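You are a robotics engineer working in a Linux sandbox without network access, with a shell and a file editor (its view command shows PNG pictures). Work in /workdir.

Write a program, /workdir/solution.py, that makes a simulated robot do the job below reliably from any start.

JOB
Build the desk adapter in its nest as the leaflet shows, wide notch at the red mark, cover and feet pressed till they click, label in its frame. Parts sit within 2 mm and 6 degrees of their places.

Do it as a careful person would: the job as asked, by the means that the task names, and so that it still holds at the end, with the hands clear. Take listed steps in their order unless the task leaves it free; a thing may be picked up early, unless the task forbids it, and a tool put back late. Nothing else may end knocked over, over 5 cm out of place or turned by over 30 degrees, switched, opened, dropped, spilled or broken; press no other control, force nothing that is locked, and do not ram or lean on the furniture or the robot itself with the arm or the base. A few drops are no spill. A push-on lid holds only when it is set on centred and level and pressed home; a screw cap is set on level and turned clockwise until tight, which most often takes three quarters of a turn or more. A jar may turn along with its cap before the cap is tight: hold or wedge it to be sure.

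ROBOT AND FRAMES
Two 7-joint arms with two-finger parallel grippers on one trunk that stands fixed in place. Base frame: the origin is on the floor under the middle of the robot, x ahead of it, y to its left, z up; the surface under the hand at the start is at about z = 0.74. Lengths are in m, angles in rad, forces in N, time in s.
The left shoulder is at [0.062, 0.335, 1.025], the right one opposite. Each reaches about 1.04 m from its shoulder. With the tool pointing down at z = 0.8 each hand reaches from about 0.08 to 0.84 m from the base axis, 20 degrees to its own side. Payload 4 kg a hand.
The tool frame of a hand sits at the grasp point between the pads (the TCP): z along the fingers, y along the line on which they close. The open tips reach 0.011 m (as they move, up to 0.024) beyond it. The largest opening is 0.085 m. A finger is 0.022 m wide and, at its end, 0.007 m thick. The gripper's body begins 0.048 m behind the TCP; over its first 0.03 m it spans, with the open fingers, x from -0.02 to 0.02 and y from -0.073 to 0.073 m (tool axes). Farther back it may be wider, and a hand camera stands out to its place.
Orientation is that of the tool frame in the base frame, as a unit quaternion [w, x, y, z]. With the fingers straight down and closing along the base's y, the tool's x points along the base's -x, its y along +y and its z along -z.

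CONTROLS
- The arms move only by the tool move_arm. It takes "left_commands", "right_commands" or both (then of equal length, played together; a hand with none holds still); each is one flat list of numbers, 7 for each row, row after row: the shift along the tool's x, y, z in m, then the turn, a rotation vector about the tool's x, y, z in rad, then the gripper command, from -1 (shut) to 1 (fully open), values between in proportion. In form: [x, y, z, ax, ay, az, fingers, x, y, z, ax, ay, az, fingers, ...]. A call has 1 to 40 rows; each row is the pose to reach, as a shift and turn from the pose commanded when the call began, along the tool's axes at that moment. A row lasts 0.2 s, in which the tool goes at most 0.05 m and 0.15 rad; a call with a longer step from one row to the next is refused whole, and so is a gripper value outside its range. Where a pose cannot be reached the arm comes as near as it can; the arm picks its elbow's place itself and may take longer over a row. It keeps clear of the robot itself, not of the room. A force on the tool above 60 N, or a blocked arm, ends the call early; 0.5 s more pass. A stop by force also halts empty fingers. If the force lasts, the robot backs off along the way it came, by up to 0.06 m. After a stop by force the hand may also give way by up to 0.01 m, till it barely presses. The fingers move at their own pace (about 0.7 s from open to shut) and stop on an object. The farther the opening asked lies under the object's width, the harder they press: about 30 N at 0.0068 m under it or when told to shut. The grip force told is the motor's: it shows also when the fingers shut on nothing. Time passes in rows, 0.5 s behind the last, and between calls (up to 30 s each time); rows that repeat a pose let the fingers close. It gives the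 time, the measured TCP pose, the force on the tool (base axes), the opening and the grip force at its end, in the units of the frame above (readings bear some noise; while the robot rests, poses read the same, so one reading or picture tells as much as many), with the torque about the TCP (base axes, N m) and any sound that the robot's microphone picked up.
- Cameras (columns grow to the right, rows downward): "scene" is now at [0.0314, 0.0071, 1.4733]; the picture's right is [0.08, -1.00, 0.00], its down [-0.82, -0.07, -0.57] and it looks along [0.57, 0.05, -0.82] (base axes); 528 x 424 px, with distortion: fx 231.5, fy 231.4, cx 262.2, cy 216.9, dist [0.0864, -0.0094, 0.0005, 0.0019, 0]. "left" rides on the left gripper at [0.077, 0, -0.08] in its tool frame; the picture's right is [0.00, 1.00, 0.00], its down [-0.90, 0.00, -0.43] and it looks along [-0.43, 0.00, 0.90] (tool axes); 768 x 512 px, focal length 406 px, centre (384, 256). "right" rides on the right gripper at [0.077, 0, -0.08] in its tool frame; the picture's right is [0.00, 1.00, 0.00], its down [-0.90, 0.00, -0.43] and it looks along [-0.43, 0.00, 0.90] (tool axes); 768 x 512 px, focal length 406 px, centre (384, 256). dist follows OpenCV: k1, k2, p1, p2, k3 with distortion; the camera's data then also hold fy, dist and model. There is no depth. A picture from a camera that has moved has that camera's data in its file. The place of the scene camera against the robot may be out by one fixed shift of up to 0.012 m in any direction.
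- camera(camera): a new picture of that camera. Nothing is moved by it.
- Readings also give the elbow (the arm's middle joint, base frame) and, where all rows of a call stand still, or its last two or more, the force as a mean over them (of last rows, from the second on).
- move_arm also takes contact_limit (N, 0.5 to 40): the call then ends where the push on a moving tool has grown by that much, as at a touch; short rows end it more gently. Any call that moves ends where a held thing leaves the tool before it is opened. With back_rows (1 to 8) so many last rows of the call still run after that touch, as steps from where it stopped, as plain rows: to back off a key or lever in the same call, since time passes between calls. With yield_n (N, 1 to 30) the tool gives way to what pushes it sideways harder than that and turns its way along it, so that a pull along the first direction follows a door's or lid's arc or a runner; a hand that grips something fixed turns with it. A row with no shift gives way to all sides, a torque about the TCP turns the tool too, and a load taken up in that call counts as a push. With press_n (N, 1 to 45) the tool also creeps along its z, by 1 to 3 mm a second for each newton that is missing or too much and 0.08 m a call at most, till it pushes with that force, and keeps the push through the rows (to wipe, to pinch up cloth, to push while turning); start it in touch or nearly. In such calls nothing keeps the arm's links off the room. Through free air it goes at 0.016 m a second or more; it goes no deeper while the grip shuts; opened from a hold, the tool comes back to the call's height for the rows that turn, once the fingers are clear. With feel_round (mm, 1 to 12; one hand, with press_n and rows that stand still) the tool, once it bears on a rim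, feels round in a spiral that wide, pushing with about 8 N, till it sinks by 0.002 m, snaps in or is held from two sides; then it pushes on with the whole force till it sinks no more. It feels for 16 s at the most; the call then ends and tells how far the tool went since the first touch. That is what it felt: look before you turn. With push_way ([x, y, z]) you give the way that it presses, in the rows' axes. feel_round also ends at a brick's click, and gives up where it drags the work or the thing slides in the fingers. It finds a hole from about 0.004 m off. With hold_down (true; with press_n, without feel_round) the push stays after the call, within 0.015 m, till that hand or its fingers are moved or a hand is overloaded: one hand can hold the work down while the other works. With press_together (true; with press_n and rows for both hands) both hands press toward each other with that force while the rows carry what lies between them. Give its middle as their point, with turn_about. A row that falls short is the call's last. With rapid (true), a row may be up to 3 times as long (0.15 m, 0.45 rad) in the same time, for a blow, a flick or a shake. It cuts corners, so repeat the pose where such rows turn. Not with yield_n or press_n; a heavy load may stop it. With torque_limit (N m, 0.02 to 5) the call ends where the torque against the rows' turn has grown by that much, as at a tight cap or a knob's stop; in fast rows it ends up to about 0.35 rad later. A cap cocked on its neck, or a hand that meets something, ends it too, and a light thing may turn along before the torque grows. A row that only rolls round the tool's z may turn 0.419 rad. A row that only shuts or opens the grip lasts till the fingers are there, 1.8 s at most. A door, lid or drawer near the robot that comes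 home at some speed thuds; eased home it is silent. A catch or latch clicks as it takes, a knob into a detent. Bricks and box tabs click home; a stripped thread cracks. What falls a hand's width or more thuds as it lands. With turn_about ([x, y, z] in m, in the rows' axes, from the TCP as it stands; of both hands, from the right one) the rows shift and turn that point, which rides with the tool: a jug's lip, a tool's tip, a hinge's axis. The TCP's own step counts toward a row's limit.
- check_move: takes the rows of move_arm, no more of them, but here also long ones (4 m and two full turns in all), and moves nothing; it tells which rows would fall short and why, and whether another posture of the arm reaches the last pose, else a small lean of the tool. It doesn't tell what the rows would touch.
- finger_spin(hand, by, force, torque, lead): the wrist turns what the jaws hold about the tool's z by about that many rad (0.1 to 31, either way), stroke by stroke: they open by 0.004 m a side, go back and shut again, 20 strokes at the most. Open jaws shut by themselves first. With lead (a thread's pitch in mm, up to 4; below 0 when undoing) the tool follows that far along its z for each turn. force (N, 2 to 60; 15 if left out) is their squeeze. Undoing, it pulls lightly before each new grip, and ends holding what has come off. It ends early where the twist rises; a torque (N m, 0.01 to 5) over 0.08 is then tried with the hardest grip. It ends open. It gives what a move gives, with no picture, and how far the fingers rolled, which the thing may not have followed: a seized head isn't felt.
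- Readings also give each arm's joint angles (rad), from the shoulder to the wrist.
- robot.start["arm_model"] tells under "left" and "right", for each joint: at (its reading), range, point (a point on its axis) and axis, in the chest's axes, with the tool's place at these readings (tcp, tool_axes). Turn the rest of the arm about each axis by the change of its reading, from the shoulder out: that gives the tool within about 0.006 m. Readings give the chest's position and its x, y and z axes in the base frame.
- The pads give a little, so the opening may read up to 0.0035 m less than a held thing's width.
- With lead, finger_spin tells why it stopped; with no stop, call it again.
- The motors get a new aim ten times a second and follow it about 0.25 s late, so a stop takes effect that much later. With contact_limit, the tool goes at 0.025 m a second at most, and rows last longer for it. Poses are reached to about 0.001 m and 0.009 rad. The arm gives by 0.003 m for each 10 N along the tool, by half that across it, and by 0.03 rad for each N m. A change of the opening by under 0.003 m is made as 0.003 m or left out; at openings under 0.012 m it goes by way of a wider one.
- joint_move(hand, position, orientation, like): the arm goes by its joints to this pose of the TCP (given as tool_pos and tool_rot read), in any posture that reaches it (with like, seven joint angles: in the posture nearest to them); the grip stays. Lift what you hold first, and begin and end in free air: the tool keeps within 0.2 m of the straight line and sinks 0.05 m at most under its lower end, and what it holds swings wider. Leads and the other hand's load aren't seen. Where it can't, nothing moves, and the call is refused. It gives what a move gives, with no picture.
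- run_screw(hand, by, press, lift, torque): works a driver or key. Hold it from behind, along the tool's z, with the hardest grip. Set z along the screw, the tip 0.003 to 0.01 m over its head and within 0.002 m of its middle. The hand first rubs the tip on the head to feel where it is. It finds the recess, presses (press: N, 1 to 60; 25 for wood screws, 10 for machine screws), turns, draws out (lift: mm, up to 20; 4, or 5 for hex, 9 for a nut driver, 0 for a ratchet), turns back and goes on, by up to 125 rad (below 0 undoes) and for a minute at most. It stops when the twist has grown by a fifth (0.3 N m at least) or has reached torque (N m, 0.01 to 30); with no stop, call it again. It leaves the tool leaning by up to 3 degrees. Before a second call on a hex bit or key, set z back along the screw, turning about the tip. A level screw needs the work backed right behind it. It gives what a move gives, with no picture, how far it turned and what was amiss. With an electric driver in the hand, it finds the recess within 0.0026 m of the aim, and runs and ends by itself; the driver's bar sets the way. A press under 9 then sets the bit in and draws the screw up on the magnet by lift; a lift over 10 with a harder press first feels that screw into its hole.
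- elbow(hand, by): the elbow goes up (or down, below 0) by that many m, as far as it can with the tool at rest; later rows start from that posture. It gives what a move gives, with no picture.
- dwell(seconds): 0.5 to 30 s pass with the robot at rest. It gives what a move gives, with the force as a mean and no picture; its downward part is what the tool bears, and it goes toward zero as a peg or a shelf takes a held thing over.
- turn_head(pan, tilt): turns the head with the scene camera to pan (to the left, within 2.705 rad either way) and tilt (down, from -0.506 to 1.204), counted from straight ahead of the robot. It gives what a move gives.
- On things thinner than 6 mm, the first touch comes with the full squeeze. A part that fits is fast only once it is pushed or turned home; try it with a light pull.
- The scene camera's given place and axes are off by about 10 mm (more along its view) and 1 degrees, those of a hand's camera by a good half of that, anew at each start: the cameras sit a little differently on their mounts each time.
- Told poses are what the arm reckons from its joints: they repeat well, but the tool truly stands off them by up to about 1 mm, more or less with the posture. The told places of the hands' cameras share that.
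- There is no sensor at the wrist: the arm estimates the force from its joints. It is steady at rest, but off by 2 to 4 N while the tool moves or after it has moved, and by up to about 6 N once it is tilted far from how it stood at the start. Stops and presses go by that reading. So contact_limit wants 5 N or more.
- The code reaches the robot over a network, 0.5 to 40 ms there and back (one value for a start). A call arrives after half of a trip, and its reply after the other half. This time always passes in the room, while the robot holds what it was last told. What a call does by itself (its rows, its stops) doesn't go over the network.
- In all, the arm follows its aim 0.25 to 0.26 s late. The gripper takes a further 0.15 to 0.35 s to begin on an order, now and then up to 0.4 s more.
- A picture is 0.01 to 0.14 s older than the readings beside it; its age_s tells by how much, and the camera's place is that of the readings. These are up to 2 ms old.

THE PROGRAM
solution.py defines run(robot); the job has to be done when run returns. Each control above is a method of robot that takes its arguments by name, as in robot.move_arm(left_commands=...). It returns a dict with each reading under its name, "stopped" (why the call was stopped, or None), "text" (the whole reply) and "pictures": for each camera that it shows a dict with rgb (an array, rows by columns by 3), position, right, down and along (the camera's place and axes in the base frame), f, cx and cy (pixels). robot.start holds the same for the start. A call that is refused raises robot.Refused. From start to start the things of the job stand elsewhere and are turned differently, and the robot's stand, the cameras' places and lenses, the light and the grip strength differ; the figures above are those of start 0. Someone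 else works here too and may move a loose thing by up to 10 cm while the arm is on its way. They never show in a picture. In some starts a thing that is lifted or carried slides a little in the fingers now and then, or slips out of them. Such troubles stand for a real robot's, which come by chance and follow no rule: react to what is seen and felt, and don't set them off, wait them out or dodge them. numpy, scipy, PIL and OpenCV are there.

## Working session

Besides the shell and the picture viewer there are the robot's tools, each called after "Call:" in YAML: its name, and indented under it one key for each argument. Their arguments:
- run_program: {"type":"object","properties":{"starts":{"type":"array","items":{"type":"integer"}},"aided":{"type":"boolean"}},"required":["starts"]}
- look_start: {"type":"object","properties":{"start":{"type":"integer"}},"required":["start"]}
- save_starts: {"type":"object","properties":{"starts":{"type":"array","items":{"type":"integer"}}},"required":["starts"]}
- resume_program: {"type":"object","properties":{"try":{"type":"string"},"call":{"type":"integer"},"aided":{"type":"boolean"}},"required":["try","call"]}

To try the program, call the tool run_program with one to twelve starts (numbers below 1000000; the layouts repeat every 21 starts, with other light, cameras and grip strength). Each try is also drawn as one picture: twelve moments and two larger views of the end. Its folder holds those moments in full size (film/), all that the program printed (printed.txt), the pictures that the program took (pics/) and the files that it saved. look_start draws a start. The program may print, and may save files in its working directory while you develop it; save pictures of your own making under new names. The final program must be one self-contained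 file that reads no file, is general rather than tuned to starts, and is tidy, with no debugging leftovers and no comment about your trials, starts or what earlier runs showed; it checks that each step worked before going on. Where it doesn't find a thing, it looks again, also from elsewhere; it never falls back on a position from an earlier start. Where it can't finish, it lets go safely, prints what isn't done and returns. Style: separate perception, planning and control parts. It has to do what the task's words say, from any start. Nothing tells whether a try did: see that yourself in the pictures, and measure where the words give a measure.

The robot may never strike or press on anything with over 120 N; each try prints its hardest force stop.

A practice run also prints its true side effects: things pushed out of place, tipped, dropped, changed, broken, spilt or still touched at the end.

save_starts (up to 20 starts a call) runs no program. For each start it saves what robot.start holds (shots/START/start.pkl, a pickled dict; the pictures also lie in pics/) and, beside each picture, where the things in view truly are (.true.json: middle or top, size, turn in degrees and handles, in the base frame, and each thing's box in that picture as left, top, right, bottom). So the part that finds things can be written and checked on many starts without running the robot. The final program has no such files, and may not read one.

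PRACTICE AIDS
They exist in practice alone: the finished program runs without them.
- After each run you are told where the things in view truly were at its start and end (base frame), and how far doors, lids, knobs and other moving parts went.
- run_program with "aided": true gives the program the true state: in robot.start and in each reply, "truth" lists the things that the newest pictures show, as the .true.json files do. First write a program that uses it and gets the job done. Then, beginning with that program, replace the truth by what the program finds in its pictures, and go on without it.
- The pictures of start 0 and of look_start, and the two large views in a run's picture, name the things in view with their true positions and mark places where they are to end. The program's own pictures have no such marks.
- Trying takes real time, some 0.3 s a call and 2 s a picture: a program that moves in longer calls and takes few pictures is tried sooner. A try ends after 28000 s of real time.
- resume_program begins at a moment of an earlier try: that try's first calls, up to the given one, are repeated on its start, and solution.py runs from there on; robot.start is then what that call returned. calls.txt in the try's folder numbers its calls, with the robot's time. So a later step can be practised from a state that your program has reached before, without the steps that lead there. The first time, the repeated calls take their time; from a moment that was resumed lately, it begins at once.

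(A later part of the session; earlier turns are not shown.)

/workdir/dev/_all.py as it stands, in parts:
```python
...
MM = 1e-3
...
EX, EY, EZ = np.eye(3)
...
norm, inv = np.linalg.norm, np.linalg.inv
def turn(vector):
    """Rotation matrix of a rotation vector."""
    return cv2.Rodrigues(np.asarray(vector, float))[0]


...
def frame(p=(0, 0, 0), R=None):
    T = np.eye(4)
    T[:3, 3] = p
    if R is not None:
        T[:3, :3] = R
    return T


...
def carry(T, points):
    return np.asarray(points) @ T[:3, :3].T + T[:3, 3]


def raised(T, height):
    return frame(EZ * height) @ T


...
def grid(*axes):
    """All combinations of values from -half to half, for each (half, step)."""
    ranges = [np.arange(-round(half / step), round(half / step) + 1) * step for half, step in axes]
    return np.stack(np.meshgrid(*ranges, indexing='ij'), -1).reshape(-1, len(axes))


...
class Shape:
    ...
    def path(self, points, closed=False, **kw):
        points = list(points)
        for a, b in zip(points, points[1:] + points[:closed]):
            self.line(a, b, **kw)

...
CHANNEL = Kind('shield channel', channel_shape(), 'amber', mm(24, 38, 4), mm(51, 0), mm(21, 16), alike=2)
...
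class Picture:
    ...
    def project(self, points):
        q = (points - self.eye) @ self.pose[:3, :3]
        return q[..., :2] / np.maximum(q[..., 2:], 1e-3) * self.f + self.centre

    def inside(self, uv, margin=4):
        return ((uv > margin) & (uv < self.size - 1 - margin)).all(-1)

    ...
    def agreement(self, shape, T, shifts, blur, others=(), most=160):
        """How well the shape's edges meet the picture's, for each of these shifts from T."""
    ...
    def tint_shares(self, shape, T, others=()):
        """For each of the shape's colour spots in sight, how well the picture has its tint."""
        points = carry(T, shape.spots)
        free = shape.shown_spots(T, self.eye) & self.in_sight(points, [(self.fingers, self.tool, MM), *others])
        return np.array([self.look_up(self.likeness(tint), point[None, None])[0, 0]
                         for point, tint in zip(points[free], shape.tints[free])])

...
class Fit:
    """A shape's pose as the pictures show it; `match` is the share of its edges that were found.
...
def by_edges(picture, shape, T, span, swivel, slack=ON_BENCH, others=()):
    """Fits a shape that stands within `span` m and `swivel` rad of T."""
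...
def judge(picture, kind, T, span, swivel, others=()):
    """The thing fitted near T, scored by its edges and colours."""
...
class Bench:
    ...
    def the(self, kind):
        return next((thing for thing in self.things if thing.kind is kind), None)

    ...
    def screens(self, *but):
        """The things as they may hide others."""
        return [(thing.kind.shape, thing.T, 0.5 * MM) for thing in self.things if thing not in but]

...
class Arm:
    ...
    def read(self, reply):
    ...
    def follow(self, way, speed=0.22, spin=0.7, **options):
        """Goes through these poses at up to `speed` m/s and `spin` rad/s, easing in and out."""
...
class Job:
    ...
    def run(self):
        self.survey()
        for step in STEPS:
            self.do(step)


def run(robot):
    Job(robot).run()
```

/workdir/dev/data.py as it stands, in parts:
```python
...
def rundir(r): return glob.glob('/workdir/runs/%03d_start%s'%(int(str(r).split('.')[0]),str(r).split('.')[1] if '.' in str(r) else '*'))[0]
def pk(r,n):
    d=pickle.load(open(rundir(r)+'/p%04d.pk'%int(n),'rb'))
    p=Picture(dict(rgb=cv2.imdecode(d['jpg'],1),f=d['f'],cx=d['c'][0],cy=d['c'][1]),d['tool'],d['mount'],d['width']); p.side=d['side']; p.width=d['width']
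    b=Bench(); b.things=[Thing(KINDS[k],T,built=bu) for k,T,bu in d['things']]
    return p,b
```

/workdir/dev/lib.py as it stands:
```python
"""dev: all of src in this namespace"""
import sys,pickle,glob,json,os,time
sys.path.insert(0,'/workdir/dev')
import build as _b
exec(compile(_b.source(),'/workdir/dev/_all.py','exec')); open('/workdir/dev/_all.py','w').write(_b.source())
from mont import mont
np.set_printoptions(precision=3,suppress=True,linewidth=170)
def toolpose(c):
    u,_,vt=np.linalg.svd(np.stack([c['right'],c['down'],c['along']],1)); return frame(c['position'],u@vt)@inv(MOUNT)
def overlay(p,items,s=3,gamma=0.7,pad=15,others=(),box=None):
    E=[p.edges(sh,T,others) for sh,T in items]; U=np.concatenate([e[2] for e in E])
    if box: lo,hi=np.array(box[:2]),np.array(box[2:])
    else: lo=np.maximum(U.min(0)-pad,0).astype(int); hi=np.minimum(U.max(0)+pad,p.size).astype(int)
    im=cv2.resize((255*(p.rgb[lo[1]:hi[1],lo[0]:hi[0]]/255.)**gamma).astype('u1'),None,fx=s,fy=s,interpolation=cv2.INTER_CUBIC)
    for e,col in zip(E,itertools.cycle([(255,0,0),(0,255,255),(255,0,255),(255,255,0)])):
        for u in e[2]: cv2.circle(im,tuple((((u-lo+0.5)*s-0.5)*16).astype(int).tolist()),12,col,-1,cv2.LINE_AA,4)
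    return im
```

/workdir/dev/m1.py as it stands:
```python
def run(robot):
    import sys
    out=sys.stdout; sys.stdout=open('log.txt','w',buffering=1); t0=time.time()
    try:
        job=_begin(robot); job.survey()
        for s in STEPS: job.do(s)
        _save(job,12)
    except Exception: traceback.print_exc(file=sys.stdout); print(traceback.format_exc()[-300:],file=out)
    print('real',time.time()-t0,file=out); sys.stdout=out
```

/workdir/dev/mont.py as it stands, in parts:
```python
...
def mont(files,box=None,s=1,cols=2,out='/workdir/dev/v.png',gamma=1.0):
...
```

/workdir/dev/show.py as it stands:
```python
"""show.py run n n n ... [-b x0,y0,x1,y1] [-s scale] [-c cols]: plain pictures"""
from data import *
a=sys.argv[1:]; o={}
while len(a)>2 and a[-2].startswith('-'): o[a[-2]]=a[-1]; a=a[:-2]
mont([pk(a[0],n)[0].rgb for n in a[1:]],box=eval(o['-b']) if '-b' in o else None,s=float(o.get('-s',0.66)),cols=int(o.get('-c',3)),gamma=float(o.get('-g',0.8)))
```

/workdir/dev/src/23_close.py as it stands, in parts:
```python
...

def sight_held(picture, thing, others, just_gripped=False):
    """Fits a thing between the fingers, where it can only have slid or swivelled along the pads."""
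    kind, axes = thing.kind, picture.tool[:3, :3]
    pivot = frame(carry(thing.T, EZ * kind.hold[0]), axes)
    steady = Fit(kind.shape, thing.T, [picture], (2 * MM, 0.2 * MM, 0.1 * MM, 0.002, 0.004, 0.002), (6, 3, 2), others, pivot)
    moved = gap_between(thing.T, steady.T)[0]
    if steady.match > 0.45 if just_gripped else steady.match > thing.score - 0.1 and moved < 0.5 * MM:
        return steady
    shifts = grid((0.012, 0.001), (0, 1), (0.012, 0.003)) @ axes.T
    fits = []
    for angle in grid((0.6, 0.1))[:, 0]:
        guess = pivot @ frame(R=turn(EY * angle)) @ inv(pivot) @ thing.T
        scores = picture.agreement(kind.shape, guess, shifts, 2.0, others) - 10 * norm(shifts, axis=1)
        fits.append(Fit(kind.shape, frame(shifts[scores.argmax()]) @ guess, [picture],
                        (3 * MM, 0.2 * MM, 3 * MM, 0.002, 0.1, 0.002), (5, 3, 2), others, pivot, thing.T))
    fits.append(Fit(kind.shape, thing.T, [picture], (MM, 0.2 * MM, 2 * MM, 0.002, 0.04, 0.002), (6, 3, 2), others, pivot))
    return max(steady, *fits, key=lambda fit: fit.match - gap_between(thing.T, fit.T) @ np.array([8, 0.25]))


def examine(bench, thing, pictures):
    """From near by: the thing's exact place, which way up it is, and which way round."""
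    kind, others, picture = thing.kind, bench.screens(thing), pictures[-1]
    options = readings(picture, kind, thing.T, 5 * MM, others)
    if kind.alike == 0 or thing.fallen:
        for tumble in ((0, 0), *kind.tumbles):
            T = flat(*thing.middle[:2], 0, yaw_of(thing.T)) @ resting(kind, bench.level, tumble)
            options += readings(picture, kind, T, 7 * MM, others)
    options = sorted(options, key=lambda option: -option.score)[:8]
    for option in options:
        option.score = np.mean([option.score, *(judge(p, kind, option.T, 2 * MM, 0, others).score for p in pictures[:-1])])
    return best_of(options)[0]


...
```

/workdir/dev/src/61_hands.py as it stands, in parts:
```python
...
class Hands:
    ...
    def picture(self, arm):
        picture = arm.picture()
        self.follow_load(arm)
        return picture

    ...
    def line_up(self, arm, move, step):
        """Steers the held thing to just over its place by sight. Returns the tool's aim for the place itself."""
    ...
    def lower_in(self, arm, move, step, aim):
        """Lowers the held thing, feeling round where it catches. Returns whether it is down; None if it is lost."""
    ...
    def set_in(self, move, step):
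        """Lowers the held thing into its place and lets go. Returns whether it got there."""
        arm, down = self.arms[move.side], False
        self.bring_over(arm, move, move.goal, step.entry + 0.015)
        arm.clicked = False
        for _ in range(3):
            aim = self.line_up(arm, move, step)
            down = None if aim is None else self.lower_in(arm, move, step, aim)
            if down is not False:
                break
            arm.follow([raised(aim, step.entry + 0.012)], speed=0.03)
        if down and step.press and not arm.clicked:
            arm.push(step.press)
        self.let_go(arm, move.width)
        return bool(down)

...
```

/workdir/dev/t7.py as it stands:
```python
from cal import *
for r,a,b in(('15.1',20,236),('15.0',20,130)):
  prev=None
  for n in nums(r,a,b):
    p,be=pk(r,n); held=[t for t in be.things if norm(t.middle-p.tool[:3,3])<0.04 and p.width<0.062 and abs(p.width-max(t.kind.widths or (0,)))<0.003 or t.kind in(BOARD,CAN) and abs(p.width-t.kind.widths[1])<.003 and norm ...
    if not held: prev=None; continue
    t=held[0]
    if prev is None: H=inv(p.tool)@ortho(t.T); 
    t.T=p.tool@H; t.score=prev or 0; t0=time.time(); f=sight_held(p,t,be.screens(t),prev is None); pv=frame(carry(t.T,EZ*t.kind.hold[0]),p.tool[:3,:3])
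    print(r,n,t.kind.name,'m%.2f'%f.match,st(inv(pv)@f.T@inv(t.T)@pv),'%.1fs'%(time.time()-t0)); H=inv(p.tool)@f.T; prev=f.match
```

View /workdir/dev/v.png

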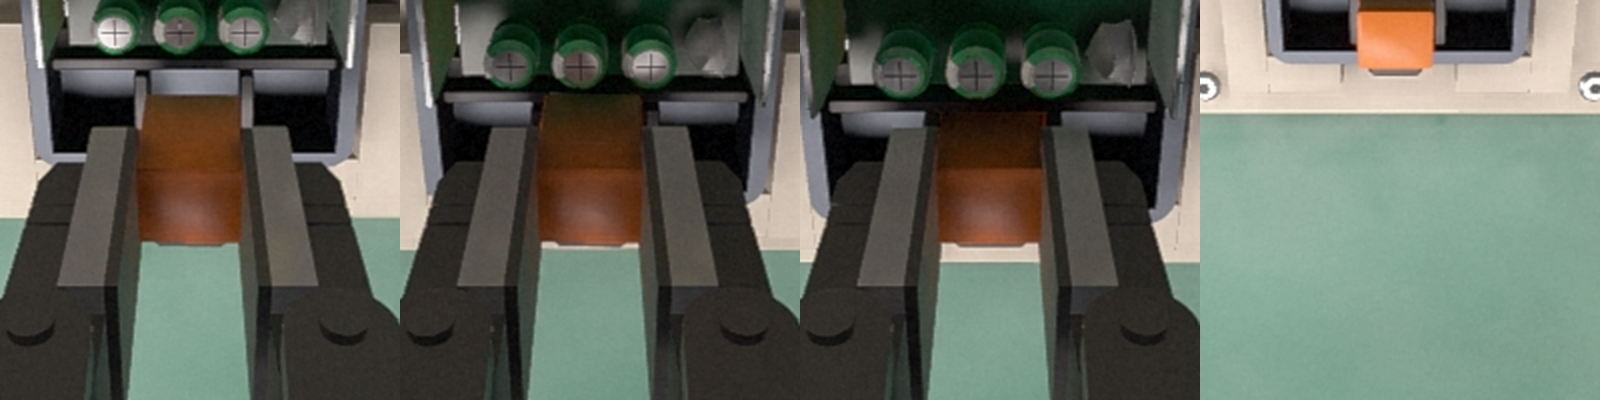

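```bash
cd /workdir/dev; python - <<'EOF'
s=open('src/23_close.py').read()
a=s.index("def sight_held"); b=s.index("def examine")
s=s[:a]+'''def sight_held(picture, thing, others, just_gripped=False):
    """Fits a thing between the fingers, where it can only have slid or swivelled along the pads.

    One picture tells little along its line of sight, so the old pose stands unless the thing has clearly moved.
    """
    shape, axes = thing.kind.shape, picture.tool[:3, :3]
    pivot = frame(carry(thing.T, EZ * thing.kind.hold[0]), axes)

    def fit_from(T, across, along, swivel):
        return Fit(shape, T, [picture], (across, 0.2 * MM, along, 0.002, swivel, 0.002), (6, 3, 2), others, pivot, thing.T)

    def moved(fit):
        return norm(carry(fit.T, shape.corners) - carry(thing.T, shape.corners), axis=1).max()

    near = fit_from(thing.T, 2 * MM, 0.4 * MM, 0.006) if just_gripped else fit_from(thing.T, 0.2 * MM, MM, 0.008)
    if just_gripped and near.match > 0.45:
        return near
    if moved(near) < 0.6 * MM and near.match > max(0.4, thing.score - 0.2):
        near.T = thing.T
        return near
    shifts = grid((0.012, 0.001), (0, 1), (0.012, 0.002))
    unlikely, fits = norm(shifts * [20, 0, 6], axis=1), []
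    for angle in grid((0.6, 0.1))[:, 0]:
        guess = pivot @ frame(R=turn(EY * angle)) @ inv(pivot) @ thing.T
        best = (picture.agreement(shape, guess, shifts @ axes.T, 2.0, others) - unlikely).argmax()
        fits.append(fit_from(frame(axes @ shifts[best]) @ guess, MM, 4 * MM, 0.08))
    far = max(fits, key=lambda fit: fit.match - 6 * moved(fit))
    return far if far.match - 6 * moved(far) > near.match + 0.05 else near


'''+s[b:]
open('src/23_close.py','w').write(s)
s=open('src/61_hands.py').read()
a=s.index("        for _ in range(3):\n            aim = self.line_up"); b=s.index("        if down and step.press")
s=s[:a]+'''        for tries_left in (2, 1, 0):
            aim = self.line_up(arm, move, step)
            down = None if aim is None else self.lower_in(arm, move, step, aim)
            if down is not False or not tries_left:
                break
            arm.follow([raised(aim, step.entry + 0.012)], speed=0.03)
'''+s[b:]
open('src/61_hands.py','w').write(s)
EOF
python t7.py | awk '{ if ($0 !~ /\[ *-?0\. +-?0\. +-?0\. +-?0\. +-?0\. +-?0\. *\]/) print }'; python build.py tail.py hooks.py m1.py
```

```text
15.1 26 lower shell m0.75 [-0.27 -0.1   0.25 -0.23  0.1  -0.17] 0.0s
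15.1 47 shield channel m0.85 [-0.15 -0.07 -0.36 -0.   -0.02  0.05] 0.0s
15.1 55 shield channel m0.84 [-0.05  0.03 -1.22 -0.01  0.95  0.04] 0.2s
15.1 70 circuit board m0.61 [ 0.54  0.56 -1.74  0.21 -0.48  0.33] 0.0s
15.1 74 circuit board m0.61 [ 0.11  0.01 -0.21  0.15 -0.62  0.2 ] 0.3s
15.1 78 circuit board m0.67 [-0.35  0.11 -0.37  0.56 -0.8  -0.19] 0.2s
15.1 94 output block m0.59 [-0.51 -0.12 -0.14 -0.11 -0.3   0.  ] 0.0s
15.1 98 output block m0.57 [ 0.08  0.01 -0.66 -0.06  0.6  -0.03] 0.2s
15.1 100 output block m0.58 [ 1.85  0.11 -2.38  0.07 -1.02 -0.03] 0.2s
15.1 102 output block m0.57 [-0.06  0.06  0.52  0.    0.83 -0.03] 0.2s
15.1 118 inlet m0.69 [-1.19  0.1  -0.64  0.01 -0.3   0.01] 0.0s
15.1 124 inlet m0.88 [ 1.77  0.07 -2.31 -0.01  0.84 -0.01] 0.2s
15.1 143 thermal pad m0.70 [-0.56  0.16 -0.91 -0.08 -0.55  0.12] 0.0s
15.1 165 shield can m0.85 [ 0.77  0.11 -2.39  0.01  0.31  0.04] 0.0s
15.1 190 cover m0.81 [-0.43 -0.04  0.66 -0.1  -0.11 -0.09] 0.0s
15.1 196 lower shell m0.64 [ 0.79 -0.    2.04  0.   -0.19 -0.02] 0.2s
15.1 218 rubber foot m0.68 [-0.26  0.18  0.21  0.    0.28  0.  ] 0.0s
15.1 226 rubber foot m0.62 [ 0.2   0.01 -1.06  0.02 -0.43  0.  ] 0.2s
15.0 25 lower shell m0.56 [-1.05 -0.01 -0.44  0.04 -0.06 -0.14] 0.0s
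15.0 47 shield channel m0.74 [-0.59 -0.14  0.49  0.04  0.08 -0.07] 0.0s
15.0 55 shield channel m0.75 [ 0.06  0.07 -1.62  0.19  1.03  0.14] 0.2s
15.0 71 circuit board m0.57 [ 1.13  0.16 -0.05  0.36 -1.06  0.29] 0.0s
15.0 75 circuit board m0.57 [ 0.24 -0.03 -0.25  0.32 -0.5   0.2 ] 0.3s
15.0 79 circuit board m0.60 [-0.58  0.07  0.14  0.34 -0.45  0.  ] 0.2s
15.0 95 output block m0.77 [ 1.16 -0.03 -0.4  -0.03 -0.42  0.17] 0.0s
15.0 110 output block m0.83 [-0.22  0.53  0.94 -0.09 -0.88  0.05] 0.0s
15.0 118 output block m0.88 [ 0.22 -0.08  3.6  -0.01 19.99  0.01] 0.2s
1884 lines
```

Call:
run_program:
  starts: [0,1,3,4,10,14]

```text
start 0: the program ran to its end; ended at 653 s after 403 calls; force stops 0; side effects: none; picture: runs/016_start0/film.png
truly, at the start (base frame, m): lower shell middle [0.424, -0.122, 0.749], turned 119.0 degrees; shield channel middle [0.697, -0.167, 0.752], turned -123.0 degrees; finished circuit board middle [0.403, -0.001, 0.75], turned 62.0 degrees; grey inlet middle [0.737, 0.03, 0.752], turned 7.0 degrees; orange output block middle [0.737, -0.069, 0.752], turned 153.0 degrees; blue thermal pad middle [0.706, 0.192, 0.759], turned -88.0 degrees; copper shield can middle [0.538, -0.197, 0.752], turned 22.0 degrees; rating label middle [0.529, 0.361, 0.816], turned -88.0 degrees; desk adapter cover middle [0.416, 0.137, 0.75], turned 26.0 degrees; rubber foot middle [0.584, 0.256, 0.746], turned -26.0 degrees; rubber foot middle [0.602, -0.015, 0.746], turned 26.0 degrees; rubber foot middle [0.503, 0.225, 0.746], turned -3.0 degrees; rubber foot middle [0.721, 0.37, 0.746], turned -37.0 degrees; label feeder middle [0.584, 0.362, 0.777], turned -88.0 degrees; brown capacitor middle [0.596, 0.521, 0.764], turned -90.0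 degrees; mains inlet middle [0.532, 0.508, 0.758], turned -90.0 degrees
truly, at the end (base frame, m): lower shell middle [0.61, 0.085, 0.761], turned -90.0 degrees; rating label middle [0.529, 0.361, 0.816], turned -88.0 degrees; desk adapter cover middle [0.61, 0.085, 0.78], turned -91.0 degrees; leaflet middle [0.884, 0.203, 0.873], turned -86.0 degrees; small parts holder middle [0.705, 0.237, 0.749], turned -88.0 degrees; label feeder middle [0.584, 0.362, 0.777], turned -88.0 degrees; yellow transformer middle [0.662, 0.515, 0.762], turned -90.0 degrees; brown capacitor middle [0.596, 0.521, 0.764], turned -90.0 degrees; pink parts holder middle [0.6, 0.553, 0.745], turned -90.0 degrees; mains inlet middle [0.532, 0.508, 0.758], turned -90.0 degrees; heat sink middle [0.662, 0.595, 0.762], turned -90.0 degrees; green capacitor middle [0.532, 0.553, 0.76], turned -90.0 degrees; green capacitor middle [0.596, 0.601, 0.76], turned -90.0 degrees; blue film capacitor middle [0.532, 0.598, 0.757], turned -90.0 degrees
File "solution.py", line 1881, in run
    for s in STEPS: job.do(s)
                    ~~~~~~^^^
  File "solution.py", line 1826, in g
    r=f(*a,**k)
  File "solution.py", line 1783, in do
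    raise GaveUp(f'the {step.kind.name} is out of reach')
<run_path>.GaveUp: the rubber foot is out of reach

real 1282.4975981712341

start 1: the program ran to its end; ended at 310 s after 189 calls; force stops 0; side effects: none; picture: runs/016_start1/film.png
truly, at the start (base frame, m): lower shell middle [0.464, 0.012, 0.749], turned 86.0 degrees; shield channel middle [0.727, -0.187, 0.752], turned 100.0 degrees; finished circuit board middle [0.611, -0.233, 0.75], turned -53.0 degrees; grey inlet middle [0.537, -0.097, 0.752], turned 100.0 degrees; orange output block middle [0.459, -0.258, 0.752], turned 58.0 degrees; blue thermal pad middle [0.747, 0.137, 0.759], turned -87.0 degrees; copper shield can middle [0.759, -0.288, 0.752], turned -133.0 degrees; rating label middle [0.536, 0.276, 0.816], turned -91.0 degrees; desk adapter cover middle [0.613, 0.127, 0.75], turned 93.0 degrees; rubber foot middle [0.688, 0.057, 0.746], turned 3.0 degrees; rubber foot middle [0.793, -0.025, 0.746], turned 115.0 degrees; rubber foot middle [0.77, -0.07, 0.746], turned 180.0 degrees; rubber foot middle [0.781, 0.028, 0.746], turned 50.0 degrees; label feeder middle [0.591, 0.275, 0.777], turned -91.0 degrees
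truly, at the end (base frame, m): lower shell middle [0.659, -0.015, 0.761], turned -90.0 degrees; shield channel middle [0.66, -0.016, 0.767], turned 90.0 degrees; finished circuit board middle [0.659, -0.016, 0.769], turned -90.0 degrees; grey inlet middle [0.58, -0.095, 0.752], turned -80.0 degrees; orange output block middle [0.606, -0.015, 0.767], turned -90.0 degrees; blue thermal pad middle [0.664, -0.015, 0.781], turned -179.0 degrees; copper shield can middle [0.759, -0.288, 0.752], turned -133.0 degrees; rating label middle [0.536, 0.276, 0.816], turned -91.0 degrees; desk adapter cover middle [0.613, 0.127, 0.75], turned 93.0 degrees; rubber foot middle [0.688, 0.057, 0.746], turned 3.0 degrees; rubber foot middle [0.793, -0.025, 0.746], turned 115.0 degrees; rubber foot middle [0.77, -0.07, 0.746], turned 180.0 degrees; small parts holder middle [0.744, 0.182, 0.749], turned -87.0 degrees; leaflet middle [0.94, 0.093, 0.873], turned -88.0 degrees; label feeder middle [0.591, 0.275, 0.777], turned -91.0 degrees
File "solution.py", line 1881, in run
    for s in STEPS: job.do(s)
                    ~~~~~~^^^
  File "solution.py", line 1826, in g
    r=f(*a,**k)
  File "solution.py", line 1783, in do
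    raise GaveUp(f'the {step.kind.name} is out of reach')
<run_path>.GaveUp: the thermal pad is out of reach

real 614.2275876998901

start 3: the program ran to its end; ended at 535 s after 331 calls; force stops 0; side effects: none; picture: runs/016_start3/film.png
truly, at the start (base frame, m): lower shell middle [0.794, -0.209, 0.749], turned -165.0 degrees; shield channel middle [0.785, 0.043, 0.752], turned -93.0 degrees; finished circuit board middle [0.494, -0.148, 0.75], turned -49.0 degrees; grey inlet middle [0.56, -0.244, 0.752], turned -147.0 degrees; orange output block middle [0.795, -0.063, 0.752], turned -53.0 degrees; blue thermal pad middle [0.664, 0.248, 0.759], turned -97.0 degrees; copper shield can middle [0.474, 0.045, 0.752], turned -161.0 degrees; rating label middle [0.47, 0.345, 0.816], turned -80.0 degrees; desk adapter cover middle [0.488, 0.196, 0.75], turned 174.0 degrees; rubber foot middle [0.528, 0.029, 0.746], turned 110.0 degrees; rubber foot middle [0.589, 0.007, 0.746], turned -43.0 degrees; rubber foot middle [0.563, 0.114, 0.746], turned 119.0 degrees; label feeder middle [0.524, 0.355, 0.777], turned -80.0 degrees; small parts holder middle [0.669, 0.293, 0.749], turned -97.0 degrees; mains inlet middle [0.582, 0.508, 0.758], turned -90.0 degrees
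truly, at the end (base frame, m): copper shield can middle [0.474, 0.045, 0.752], turned -161.0 degrees; rating label middle [0.47, 0.345, 0.816], turned -80.0 degrees; desk adapter cover middle [0.488, 0.196, 0.75], turned 174.0 degrees; rubber foot middle [0.528, 0.029, 0.746], turned 110.0 degrees; label feeder middle [0.524, 0.355, 0.777], turned -80.0 degrees; small parts holder middle [0.669, 0.293, 0.749], turned -97.0 degrees
 File "solution.py", line 1881, in run
    for s in STEPS: job.do(s)
                    ~~~~~~^^^
  File "solution.py", line 1826, in g
    r=f(*a,**k)
  File "solution.py", line 1791, in do
    raise GaveUp(f'the {step.kind.name} would not go in')
<run_path>.GaveUp: the shield can would not go in

real 898.4144244194031

start 4: the program ran to its end; ended at 107 s after 68 calls; force stops 0; side effects: none; picture: runs/016_start4/film.png
truly, at the start (base frame, m): lower shell middle [0.61, -0.178, 0.749], turned 4.0 degrees; shield channel middle [0.417, 0.028, 0.752], turned -98.0 degrees; finished circuit board middle [0.564, 0.23, 0.75], turned -100.0 degrees; grey inlet middle [0.542, -0.219, 0.752], turned 40.0 degrees; orange output block middle [0.741, 0.05, 0.752], turned 94.0 degrees; blue thermal pad middle [0.715, 0.195, 0.759], turned -90.0 degrees; copper shield can middle [0.688, -0.154, 0.752], turned 57.0 degrees; rating label middle [0.45, 0.361, 0.816], turned -80.0 degrees; desk adapter cover middle [0.447, 0.142, 0.75], turned 170.0 degrees; rubber foot middle [0.751, 0.131, 0.746], turned 126.0 degrees; rubber foot middle [0.718, 0.055, 0.746], turned -25.0 degrees; rubber foot middle [0.71, 0.357, 0.746], turned -58.0 degrees; rubber foot middle [0.646, 0.171, 0.746], turned -174.0 degrees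; label feeder middle [0.504, 0.37, 0.777], turned -80.0 degrees; small parts holder middle [0.715, 0.24, 0.749], turned -90.0 degrees; mains inlet middle [0.532, 0.508, 0.758], turned -90.0 degrees
truly, at the end (base frame, m): lower shell middle [0.61, 0.085, 0.761], turned -90.0 degrees; shield channel middle [0.417, 0.028, 0.752], turned -98.0 degrees; finished circuit board middle [0.564, 0.23, 0.75], turned -100.0 degrees; grey inlet middle [0.542, -0.219, 0.752], turned 40.0 degrees; blue thermal pad middle [0.715, 0.195, 0.759], turned -90.0 degrees; copper shield can middle [0.688, -0.154, 0.752], turned 57.0 degrees; rating label middle [0.45, 0.361, 0.816], turned -80.0 degrees; desk adapter cover middle [0.447, 0.142, 0.75], turned 170.0 degrees; label feeder middle [0.504, 0.37, 0.777], turned -80.0 degrees; small parts holder middle [0.715, 0.24, 0.749], turned -90.0 degrees
e "solution.py", line 1881, in run
    for s in STEPS: job.do(s)
                    ~~~~~~^^^
  File "solution.py", line 1826, in g
    r=f(*a,**k)
  File "solution.py", line 1791, in do
    raise GaveUp(f'the {step.kind.name} would not go in')
<run_path>.GaveUp: the shield channel would not go in

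real 213.9257230758667

start 10: the program ran to its end; ended at 440 s after 229 calls; force stops 0; side effects: none; picture: runs/016_start10/film.png
truly, at the start (base frame, m): lower shell middle [0.525, -0.196, 0.749], turned -51.0 degrees; shield channel middle [0.613, -0.366, 0.752], turned -176.0 degrees; finished circuit board middle [0.539, -0.352, 0.75], turned -10.0 degrees; grey inlet middle [0.657, -0.258, 0.752], turned 21.0 degrees; orange output block middle [0.455, -0.051, 0.752], turned -178.0 degrees; blue thermal pad middle [0.715, 0.095, 0.759], turned -90.0 degrees; copper shield can middle [0.712, -0.145, 0.752], turned -111.0 degrees; rating label middle [0.456, 0.235, 0.816], turned -72.0 degrees; desk adapter cover middle [0.45, 0.089, 0.75], turned 63.0 degrees; rubber foot middle [0.604, 0.144, 0.746], turned -68.0 degrees; rubber foot middle [0.502, 0.001, 0.746], turned -10.0 degrees; rubber foot middle [0.663, 0.302, 0.746], turned -39.0 degrees; rubber foot middle [0.627, 0.212, 0.746], turned 104.0 degrees; label feeder middle [0.509, 0.253, 0.777], turned -72.0 degrees; small parts holder middle [0.715, 0.14, 0.749], turned -90.0 degrees; mains inlet middle [0.532, 0.408, 0.758], turned -90.0 degrees
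truly, at the end (base frame, m): lower shell middle [0.611, -0.014, 0.761], turned -90.0 degrees; shield channel middle [0.611, -0.014, 0.767], turned 90.0 degrees; finished circuit board middle [0.611, -0.015, 0.769], turned -90.0 degrees; grey inlet middle [0.659, -0.014, 0.773], turned -90.0 degrees; orange output block middle [0.557, -0.014, 0.767], turned -90.0 degrees; blue thermal pad middle [0.715, 0.095, 0.759], turned -90.0 degrees; copper shield can middle [0.712, -0.145, 0.752], turned -111.0 degrees; rating label middle [0.456, 0.235, 0.816], turned -72.0 degrees; desk adapter cover middle [0.45, 0.089, 0.75], turned 63.0 degrees; leaflet middle [0.888, -0.07, 0.873], turned -90.0 degrees; small parts holder middle [0.715, 0.14, 0.749], turned -90.0 degrees; green capacitor middle [0.532, 0.453, 0.76], turned -90.0 degrees; mains inlet middle [0.532, 0.408, 0.758], turned -90.0 degrees; blue film capacitor middle [0.532, 0.498, 0.757], turned -90.0 degrees; brown capacitor middle [0.596, 0.421, 0.764], turned -90.0 degrees; green capacitor middle [0.596, 0.501, 0.76], turned -90.0 degrees
t):
  File "solution.py", line 1881, in run
    for s in STEPS: job.do(s)
                    ~~~~~~^^^
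  File "solution.py", line 1826, in g
    r=f(*a,**k)
  File "solution.py", line 1783, in do
    raise GaveUp(f'the {step.kind.name} is out of reach')
<run_path>.GaveUp: the inlet is out of reach

real 837.6788671016693

start 14: the program ran to its end; ended at 142 s after 75 calls; force stops 0; side effects: none; picture: runs/016_start14/film.png
truly, at the start (base frame, m): lower shell middle [0.58, -0.017, 0.749], turned -92.0 degrees; shield channel middle [0.854, -0.103, 0.752], turned -166.0 degrees; finished circuit board middle [0.407, -0.065, 0.75], turned -111.0 degrees; grey inlet middle [0.44, 0.117, 0.752], turned -174.0 degrees; orange output block middle [0.459, 0.061, 0.752], turned 1.0 degrees; blue thermal pad middle [0.682, 0.228, 0.759], turned -113.0 degrees; copper shield can middle [0.502, -0.106, 0.752], turned 101.0 degrees; rating label middle [0.498, 0.422, 0.816], turned -76.0 degrees; desk adapter cover middle [0.513, 0.267, 0.75], turned -86.0 degrees; rubber foot middle [0.372, 0.149, 0.746], turned 177.0 degrees; rubber foot middle [0.48, 0.097, 0.746], turned -52.0 degrees; rubber foot middle [0.453, 0.371, 0.746], turned 64.0 degrees; rubber foot middle [0.604, 0.263, 0.746], turned -138.0 degrees; label feeder middle [0.551, 0.436, 0.777], turned -76.0 degrees; small parts holder middle [0.7, 0.269, 0.749], turned -113.0 degrees; mains inlet middle [0.532, 0.558, 0.758], turned -90.0 degrees
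truly, at the end (base frame, m): lower shell middle [0.61, 0.135, 0.761], turned -90.0 degrees; shield channel middle [0.866, -0.101, 0.752], turned -168.0 degrees; finished circuit board middle [0.407, -0.065, 0.75], turned -111.0 degrees; grey inlet middle [0.44, 0.117, 0.752], turned -174.0 degrees; orange output block middle [0.459, 0.061, 0.752], turned 1.0 degrees; blue thermal pad middle [0.682, 0.228, 0.759], turned -113.0 degrees; copper shield can middle [0.502, -0.106, 0.752], turned 101.0 degrees; rating label middle [0.498, 0.422, 0.816], turned -76.0 degrees; desk adapter cover middle [0.513, 0.267, 0.75], turned -86.0 degrees; label feeder middle [0.551, 0.436, 0.777], turned -76.0 degrees; mains inlet middle [0.532, 0.558, 0.758], turned -90.0 degrees; green capacitor middle [0.532, 0.603, 0.76], turned -90.0 degrees; brown capacitor middle [0.596, 0.571, 0.764], turned -90.0 degrees; blue film capacitor middle [0.532, 0.648, 0.757], turned -90.0 degrees; leaflet middle [0.885, 0.187, 0.873], turned -87.0 degrees; pink parts holder middle [0.6, 0.603, 0.745], turned -90.0 degrees
e "solution.py", line 1881, in run
    for s in STEPS: job.do(s)
                    ~~~~~~^^^
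  File "solution.py", line 1826, in g
    r=f(*a,**k)
  File "solution.py", line 1783, in do
    raise GaveUp(f'the {step.kind.name} is out of reach')
<run_path>.GaveUp: the shield channel is out of reach

real 220.3388969898224
```

```bash
cd /workdir; cat > dev/lg.sh <<'EOF'
#!/bin/bash
# lg.sh run.start from to [grep -v pattern]
f=$(ls -d /workdir/runs/$(printf %03d ${1%.*})_start${1#*.})/log.txt
awk -v a=${2:-0} -v b=${3:-9999} '{n=$1; sub("#","",n); if (n ~ /^[0-9]+$/) cur=n+0; if (cur>=a && cur<=b) print}' $f | grep -v '^  File\|^    [a-z~^]\|^Traceback' | grep -v "${4:-zzzz}" | sed -E 's/ +/ /g; s/\[ /[/g; s/ \]/]/g; s/the right tool|the left tool//; s/stopped in row [0-9]+ \((left|right) hand\)://; s/the force on the tool changed.*/touch/; s/; the commanded pose.*//; s/went since the first touch://; s/held (m[0-9.]+) \[(-?0\. ){5}-?0\.\]/held \1 =/; s/(\.[0-9])[0-9]([] ])/\1\2/g' | cut -c1-${W:-170}
EOF
chmod +x dev/lg.sh; dev/lg.sh 16.4 37 99; echo; dev/lg.sh 16.14 37 99
```

```text
 37 78 close True channel [417.7 28.4 739.6] y82 t0 s0.6 m1.00
 37 78 plan ('left', 'final', 'lean -0/0 roll 0 head -0 open 16')
 40 85 pick False w 67.1 channel [417.7 28.4 739.6] y82 t0 s0.6 m1.00
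 42 87 close True channel [416.0 27.8 739.7] y82 t0 s0.6 m1.00
 42 87 plan ('left', 'final', 'lean -0/0 roll 0 head -0 open 16')
 44 88 pick False w 67.1 channel [416.0 27.8 739.7] y82 t0 s0.6 m1.00
 46 90 close True channel [416.1 27.8 739.2] y82 t0 s0.6 m1.00
 46 90 plan ('left', 'final', 'lean 0/0 roll 0 head -0 open 16')
 48 91 pick False w 67.1 channel [416.1 27.8 739.2] y82 t0 s0.6 m1.00
 50 93 close True channel [416.0 27.4 739.1] y82 t0 s0.6 m1.00
 50 93 plan ('left', 'final', 'lean 0/0 roll 0 head -0 open 16')
 52 94 pick False w 67.1 channel [416.0 27.4 739.1] y82 t0 s0.6 m1.00
 54 96 close True channel [416.1 27.5 739.2] y82 t0 s0.6 m1.00
 54 96 plan ('left', 'final', 'lean 0/0 roll 0 head -0 open 16')
 56 97 pick False w 67.1 channel [416.1 27.5 739.2] y82 t0 s0.6 m1.00
 58 99 close True channel [415.9 27.3 739.4] y82 t0 s0.6 m1.00
 58 99 plan ('left', 'final', 'lean 0/0 roll 0 head -0 open 16')
 60 100 pick False w 67.1 channel [415.9 27.3 739.4] y82 t0 s0.6 m1.00
 62 102 close True channel [415.9 27.6 739.1] y82 t0 s0.6 m1.00
 62 102 plan ('left', 'final', 'lean 0/0 roll 0 head -0 open 16')
 64 104 pick False w 67.1 channel [415.9 27.6 739.1] y82 t0 s0.6 m1.00
 66 105 close True channel [415.8 27.6 739.4] y82 t0 s0.5 m1.00
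 66 105 plan ('left', 'final', 'lean 0/0 roll 0 head -0 open 16')
 68 106 pick False w 67.1 channel [415.8 27.6 739.4] y82 t0 s0.5 m1.00
 ~~~~~~^^^
<run_path>.GaveUp: the shield channel would not go in

 39 93 probe True F [1. 2.8 1.3] end [-0.1 0.1 -1.6]
 41 95 held m0.6 [-0.3 -0.0 -0.0 0.0 0.3 -0.1] w 58.0
 42 96 pick True w 58.0 shell [629.3 -99.9 739.8] y-82 t0 s0.6 m0.08
 44 98 held m0.7 = w 58.0
 44 98 miss [-0.0 -0.3 24.8 -0.4 -0.3 0.1] track [-0.6 0.1 -0.7]
 46 100 held m0.7 = w 58.0
 46 100 miss [-0.3 0.3 18.1 0.0 0.3 0.1] track [-0.2 0.4 -0.5]
 48 101 held m0.7 = w 58.0
 48 101 miss [0.2 -0.4 11.2 0.1 -0.1 0.1] track [-1.0 -0.0 -1.2]
 49 103 probe True F [1. 1.3 4.2] end [-0.2 -0.2 0.5]
 50 103 held m0.7 = w 58.0
 50 103 miss [0.2 0.3 -0.4 0.2 -0.1 0.1] track [-0.3 0.1 0.4]
 54 107 inspect True [0.1 0.3 -0.3 0.0 -0. -0.3] m0.8 free [0.1 0.2 -0.4 0.1 -0.0 -0.3] m0.8 tint 0.79/32
 54 107 === STEP 1 shield channel
 56 110 close True channel [855.3 -103.2 739.9] y14 t0 s0.8 m1.00
 56 110 plan ('right', 'relay', 'lean 0/0 roll 20 head -0 open 16')
 61 122 probe True F [-0.1 2.4 -0.3] end [-0.7 0.2 0.3]
 64 126 pick False w 72.5 channel [854.6 -102.3 739.6] y14 t0 s0.8 m1.00
 66 129 close True channel [860.7 -101.0 739.3] y12 t0 s0.8 m1.00
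 66 129 plan ('right', 'relay', 'lean -0/0 roll 20 head -0 open 16')
 70 135 probe True F [0.5 1.2 1.] end [0.1 -0.3 -0.1]
 73 139 pick False w 72.5 channel [860.9 -101.6 739.4] y12 t0 s0.8 m1.00
 75 142 close True channel [867.0 -99.9 739.3] y12 t0 s0.8 m1.00
 75 142 plan None
 ~~~~~~^^^
<run_path>.GaveUp: the shield channel is out of reach
```

```bash
cd /workdir/dev; python - <<'EOF'
from cal import *
ims=[]
for r,n in(('16.4',42),('16.4',44),('16.14',58),('16.14',66)):
    p,b=pk(r,n); t=b.the(CHANNEL); s=judge(p,CHANNEL,t.T,5e-3,0.1,b.screens(t)); f=by_edges(p,CHANNEL.shape,t.T,5e-3,.1)
    print(s.score,f.match,p.tint_shares(CHANNEL.shape,s.T,b.screens(t)).mean()); ims.append(overlay(p,[(CHANNEL.shape,s.T)],s=1.3,pad=40))
    uv=p.project(carry(s.T,CHANNEL.shape.spots)).astype(int); uv=uv[p.inside(uv)]; print([np.percentile(c[uv[:,1],uv[:,0]],[10,50,90]) for c in p.colours])
mont(ims,cols=4)
EOF
cd ..; W=150 dev/lg.sh 16.1 108 200 'held\|miss'
```

```text
0.6182001125227929 0.834612258555794 0.40178797
[array([-0.393, -0.   ,  0.463]), array([0.101, 0.242, 0.342]), array([-1.035, -0.516, -0.174])]
0.5164098610973873 0.8712829243136481 0.1615368
[array([-0.129,  0.173,  0.456]), array([0.099, 0.196, 0.268]), array([-0.662, -0.37 , -0.183])]
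 109 174 pick True w 16.4 block [457.6 -257.6 740.1] y56 t1 s0.6 m0.27
 116 184 probe True F [-2. -1.1 3.1] end [-1.0 -0.2 0.8]
 121 189 inspect True [0.3 0.1 0.0 -0.0 -0.0 -1.2] m0.8 free [0.0 2.2 3.5 1. 0.6 -0.2] m0.7 tint 0.58/22
 121 189 === STEP 4 inlet
 123 191 close True inlet [538. -95.9 740.2] y100 t0 s0.8 m0.18
 123 191 plan ('right', 'final', 'lean -8/-8 roll -0 head 180 open 16')
 127 196 probe True F [0.9 -1.5 0.9] end [-0.9 -0.3 -0.4]
 130 198 pick True w 23.9 inlet [537. -96.1 739.3] y100 t1 s0.6 m0.18
 136 204 inspect False [0. -0. 0. 0. 0. -0.] m0.0 free [0. -0. 0. 0. 0. -0.] m0.0 tint -1.00/0
 138 208 inspect True [1.1 -0.5 -0.0 0.0 0. -0.4] m0.5 free [-0.1 -0.2 -0.8 0.6 2.6 -0.5] m0.6 tint 0.33/24
 138 208 === STEP 5 thermal pad
 141 215 close True pad [747.2 137.3 757.7] y3 t0 s0.9 m1.00
 141 215 plan ('left', 'final', 'lean 8/8 roll 0 head -90 open 16')
 145 220 probe True F [2.1 -1.1 0.2] end [-1.3 -2.1 -0.3]
 148 223 pick True w 23.9 pad [745.8 135.2 757.5] y3 t0 s0.4 m1.00
 #155 {'contact_limit': 7}  touch
 155 231 probe False F [4.8 -1.6 2.] end [-1.0 0.2 15.4]
 #157 {'press_n': 12, 'feel_round': 2.5}   [0.0031, 0.0007, 0.0]
 #165 {'contact_limit': 7}  touch
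 165 254 probe False F [0.9 -1.3 1.] end [0.5 -1.2 7.2]
 #167 {'press_n': 12, 'feel_round': 2.5}   [-0.0025, -0.0012, 0.0]
 175 277 probe False F [1.4 -0.4 8.7] end [-0.0 -0.1 6.4]
 #177 {'press_n': 12, 'feel_round': 2.5}   [0.0022, 0.0001, 0.0]
 182 300 inspect False [-0.1 2.8 0.5 -0.3 -0.7 0.5] m0.9 free [-0.1 2.8 0.6 -0.3 -0.8 0.5] m0.9 tint 1.00/16
 184 302 inspect False [0.2 2.8 1.5 0.1 -1.1 0.4] m0.9 free [0.2 2.8 1.5 0.2 -1.2 0.3] m0.9 tint 1.00/16
 187 309 inspect False [0.2 2.8 1.5 0.8 0.6 0.5] m0.9 free [0.2 2.8 1.5 0.8 0.6 0.5] m0.9 tint 1.00/16
 189 310 close True pad [664.6 -15.2 781.] y-90 t1 s0.9 m1.00
 189 310 plan None
 ~~~~~~^^^
<run_path>.GaveUp: the thermal pad is out of reachTraceback (most recent call last):
  File "<stdin>", line 4, in <module>
  File "/workdir/dev/data.py", line 28, in pk
    d=pickle.load(open(rundir(r)+'/p%04d.pk'%int(n),'rb'))
                  ~~~~^^^^^^^^^^^^^^^^^^^^^^^^^^^^^^^^^^^
FileNotFoundError: [Errno 2] No such file or directory: '/workdir/runs/016_start14/p0058.pk'
```

View /workdir/dev/v.png

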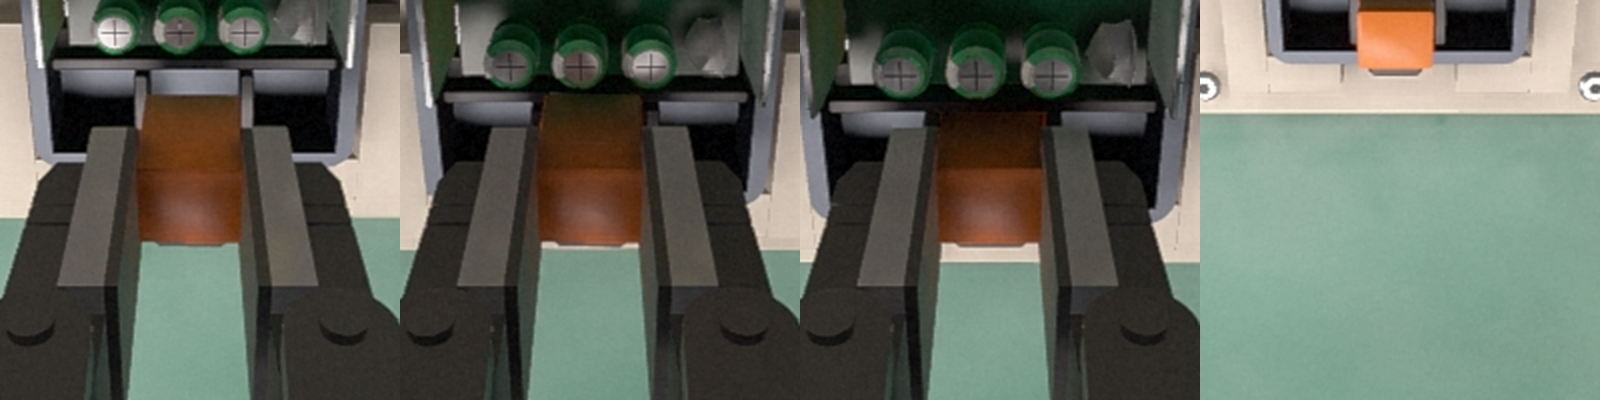

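```bash
cd /workdir; W=120 dev/lg.sh 16.1 128 178 | sed 's/track.*//' | grep -v 'held m[0-9.]* = w 23.9$' | head -44; cd dev;  python show.py 16.1 129 133 143 147 150 152 154 156 -b 264,190,504,430 -s 1.5 -c 4
```

```text
 129 197 held m0.6 [-0.7 0.0 0.5 -0.0 -0.5 0.0] w 23.9
 130 198 pick True w 23.9 inlet [537. -96.1 739.3] y100 t1 s0.6 m0.18
 #131 {}  the held thing left the tool
 132 200 held m0.0 [-0. 0.0 -0.1 -0. 0.0 0.] w 16.7
 136 204 inspect False [0. -0. 0. 0. 0. -0.] m0.0 free [0. -0. 0. 0. 0. -0.] m0.0 tint -1.00/0
 138 208 inspect True [1.1 -0.5 -0.0 0.0 0. -0.4] m0.5 free [-0.1 -0.2 -0.8 0.6 2.6 -0.5] m0.6 tint 0.33/24
 138 208 === STEP 5 thermal pad
 141 215 close True pad [747.2 137.3 757.7] y3 t0 s0.9 m1.00
 141 215 plan ('left', 'final', 'lean 8/8 roll 0 head -90 open 16')
 145 220 probe True F [2.1 -1.1 0.2] end [-1.3 -2.1 -0.3]
 147 221 held m0.4 [-1.3 0. -0.0 -0.0 0.0 0.0] w 23.9
 148 223 pick True w 23.9 pad [745.8 135.2 757.5] y3 t0 s0.4 m1.00
 150 226 miss [1.6 -0.9 18.5 0.1 0.0 -0.2] 
 152 227 held m0.8 [3.0 0.1 -5.0 -0. -23.1 0.0] w 23.9
 152 227 miss [1.3 -1.3 15.1 0.0 23.2 -0.2] 
 154 229 held m0.6 [0.0 0.1 -1.5 0.0 -0.1 -0.0] w 23.9
 154 229 miss [-1.0 -0.1 12.6 0.1 0.0 -0.2] 
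 #155 {'contact_limit': 7}  touch
 155 231 probe False F [4.8 -1.6 2.] end [-1.0 0.2 15.4]
 156 231 miss [-1.3 0.0 13. -0.1 -0.3 0.1] 
 #157 {'press_n': 12, 'feel_round': 2.5}   [0.0031, 0.0007, 0.0]
 158 248 held m0.5 [0.1 -0.0 -0.7 -0.0 -0.1 0.0] w 23.9
 158 248 miss [-2.3 2.4 13.5 -0.3 0.1 0.8] 
 160 249 held m0.6 [-1.5 -0.1 5.6 0.0 17.2 -0.0] w 23.9
 160 249 miss [1.4 2.0 8.1 0.0 -17.0 -0.5] 
 162 251 miss [0.6 -0.7 5.2 0.2 -0.0 -0.] 
 164 252 miss [0.7 -0.8 5.2 0.1 -0.1 0.5] 
 #165 {'contact_limit': 7}  touch
 165 254 probe False F [0.9 -1.3 1.] end [0.5 -1.2 7.2]
 166 254 held m0.7 [0.9 0.0 -2.6 -0. -13.8 0.] w 23.9
 166 254 miss [0.6 0.2 7.8 -0.2 13.9 0.4] 
 #167 {'press_n': 12, 'feel_round': 2.5}   [-0.0025, -0.0012, 0.0]
 168 271 miss [1.9 -2.4 7.7 0.6 13.6 -0.5] 
 170 273 held m0.6 [-1.0 -0.0 3.1 -0. 17.6 -0.] w 23.9
 170 273 miss [-3.2 -1.9 5.9 -0.5 -3.4 1.2] 
 172 274 miss [0.3 -1.0 10.9 -0.2 -0.0 0.2] 
 174 276 miss [-0.8 0.1 3.7 -0.2 -0.0 0.2] 
 175 277 probe False F [1.4 -0.4 8.7] end [-0.0 -0.1 6.4]
 176 277 miss [0.1 0.7 3.8 0.2 -0.0 -0.1] 
 #177 {'press_n': 12, 'feel_round': 2.5}   [0.0022, 0.0001, 0.0]
 178 294 miss [0.0 3.0 3.8 0.3 -0.3 0.2] Traceback (most recent call last):
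  File "/workdir/dev/show.py", line 5, in <module>
    mont([pk(a[0],n)[0].rgb for n in a[1:]],box=eval(o['-b']) if '-b' in o else None,s=float(o.get('-s',0.66)),cols=int(o.get('-c',3)),gamma=float(o.get('-g',0.8)))
          ~~^^^^^^^^
  File "/workdir/dev/data.py", line 28, in pk
    d=pickle.load(open(rundir(r)+'/p%04d.pk'%int(n),'rb'))
                  ~~~~^^^^^^^^^^^^^^^^^^^^^^^^^^^^^^^^^^^
FileNotFoundError: [Errno 2] No such file or directory: '/workdir/runs/016_start1/p0133.pk'
```

View /workdir/dev/v.png

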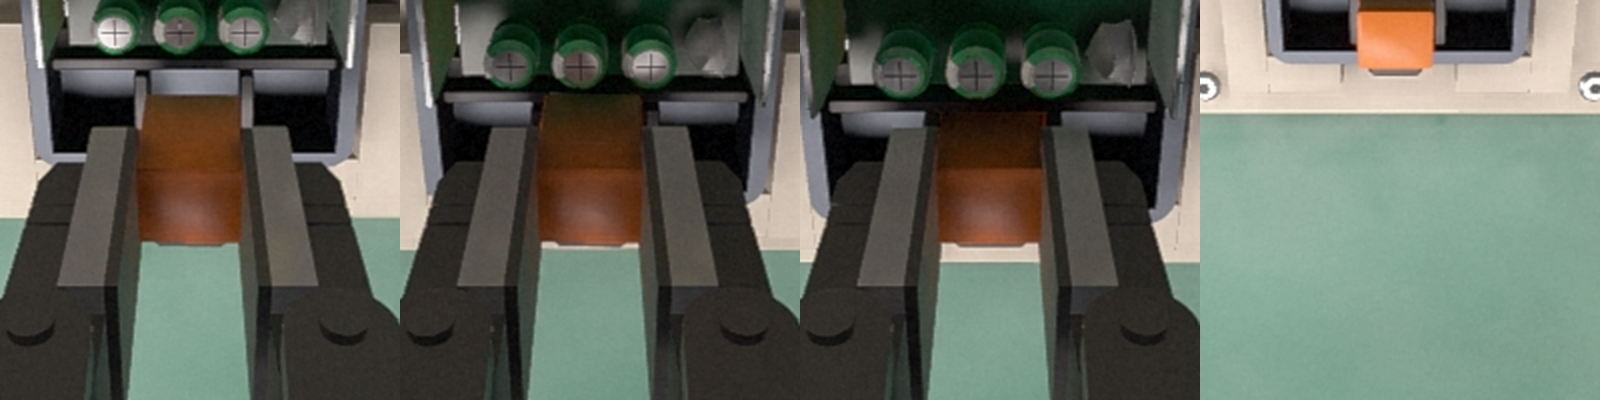

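```bash
cd /workdir/dev; python - <<'EOF'
s=open('data.py').read()
s=s.replace("def pk(r,n):\n","def pk(r,n):\n    n=min((int(os.path.basename(f)[1:5]) for f in glob.glob(rundir(r)+'/p????.pk')),key=lambda k:abs(k-int(n)-0.1))\n")
open('data.py','w').write(s)
EOF
cat > ov.py <<'EOF'
"""ov.py run kind n n n [-w halfsize px] [-s scale] [-c cols]: crops with the believed pose at the NEXT picture's record drawn for held things"""
from cal import *
a=sys.argv[1:]; o={}
while len(a)>3 and a[-2].startswith('-'): o[a[-2]]=a[-1]; a=a[:-2]
kind=globals()[a[1].upper()]; ims=[]; w=int(o.get('-w',80))
for n in a[2:]:
    p,b=pk(a[0],n); t=min([t for t in b.things if t.kind is kind],key=lambda t:norm(t.middle-p.tool[:3,3]))
    u=np.clip(p.project(t.middle).astype(int),w,p.size-w) if '-f' not in o else eval(o['-f'])
    box=(u[0]-w,u[1]-w,u[0]+w,u[1]+w)
    ims.append(cv2.resize((255*(p.rgb[box[1]:box[3],box[0]:box[2]]/255.)**float(o.get('-g',.7))).astype('u1'),None,fx=float(o.get('-s',2)),fy=float(o.get('-s',2)),interpolation=cv2.INTER_CUBIC) if '-f' in o else overlay(p,[(kind.shape,t.T)],s=float(o.get('-s',2)),box=box))
mont(ims,cols=int(o.get('-c',5)))
EOF
python ov.py 16.1 pad 143 147 150 152 154 156 158 166 176 182 -f '(384,320)' -w 80 -s 2 -c 5
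```

```text
(no output)
```

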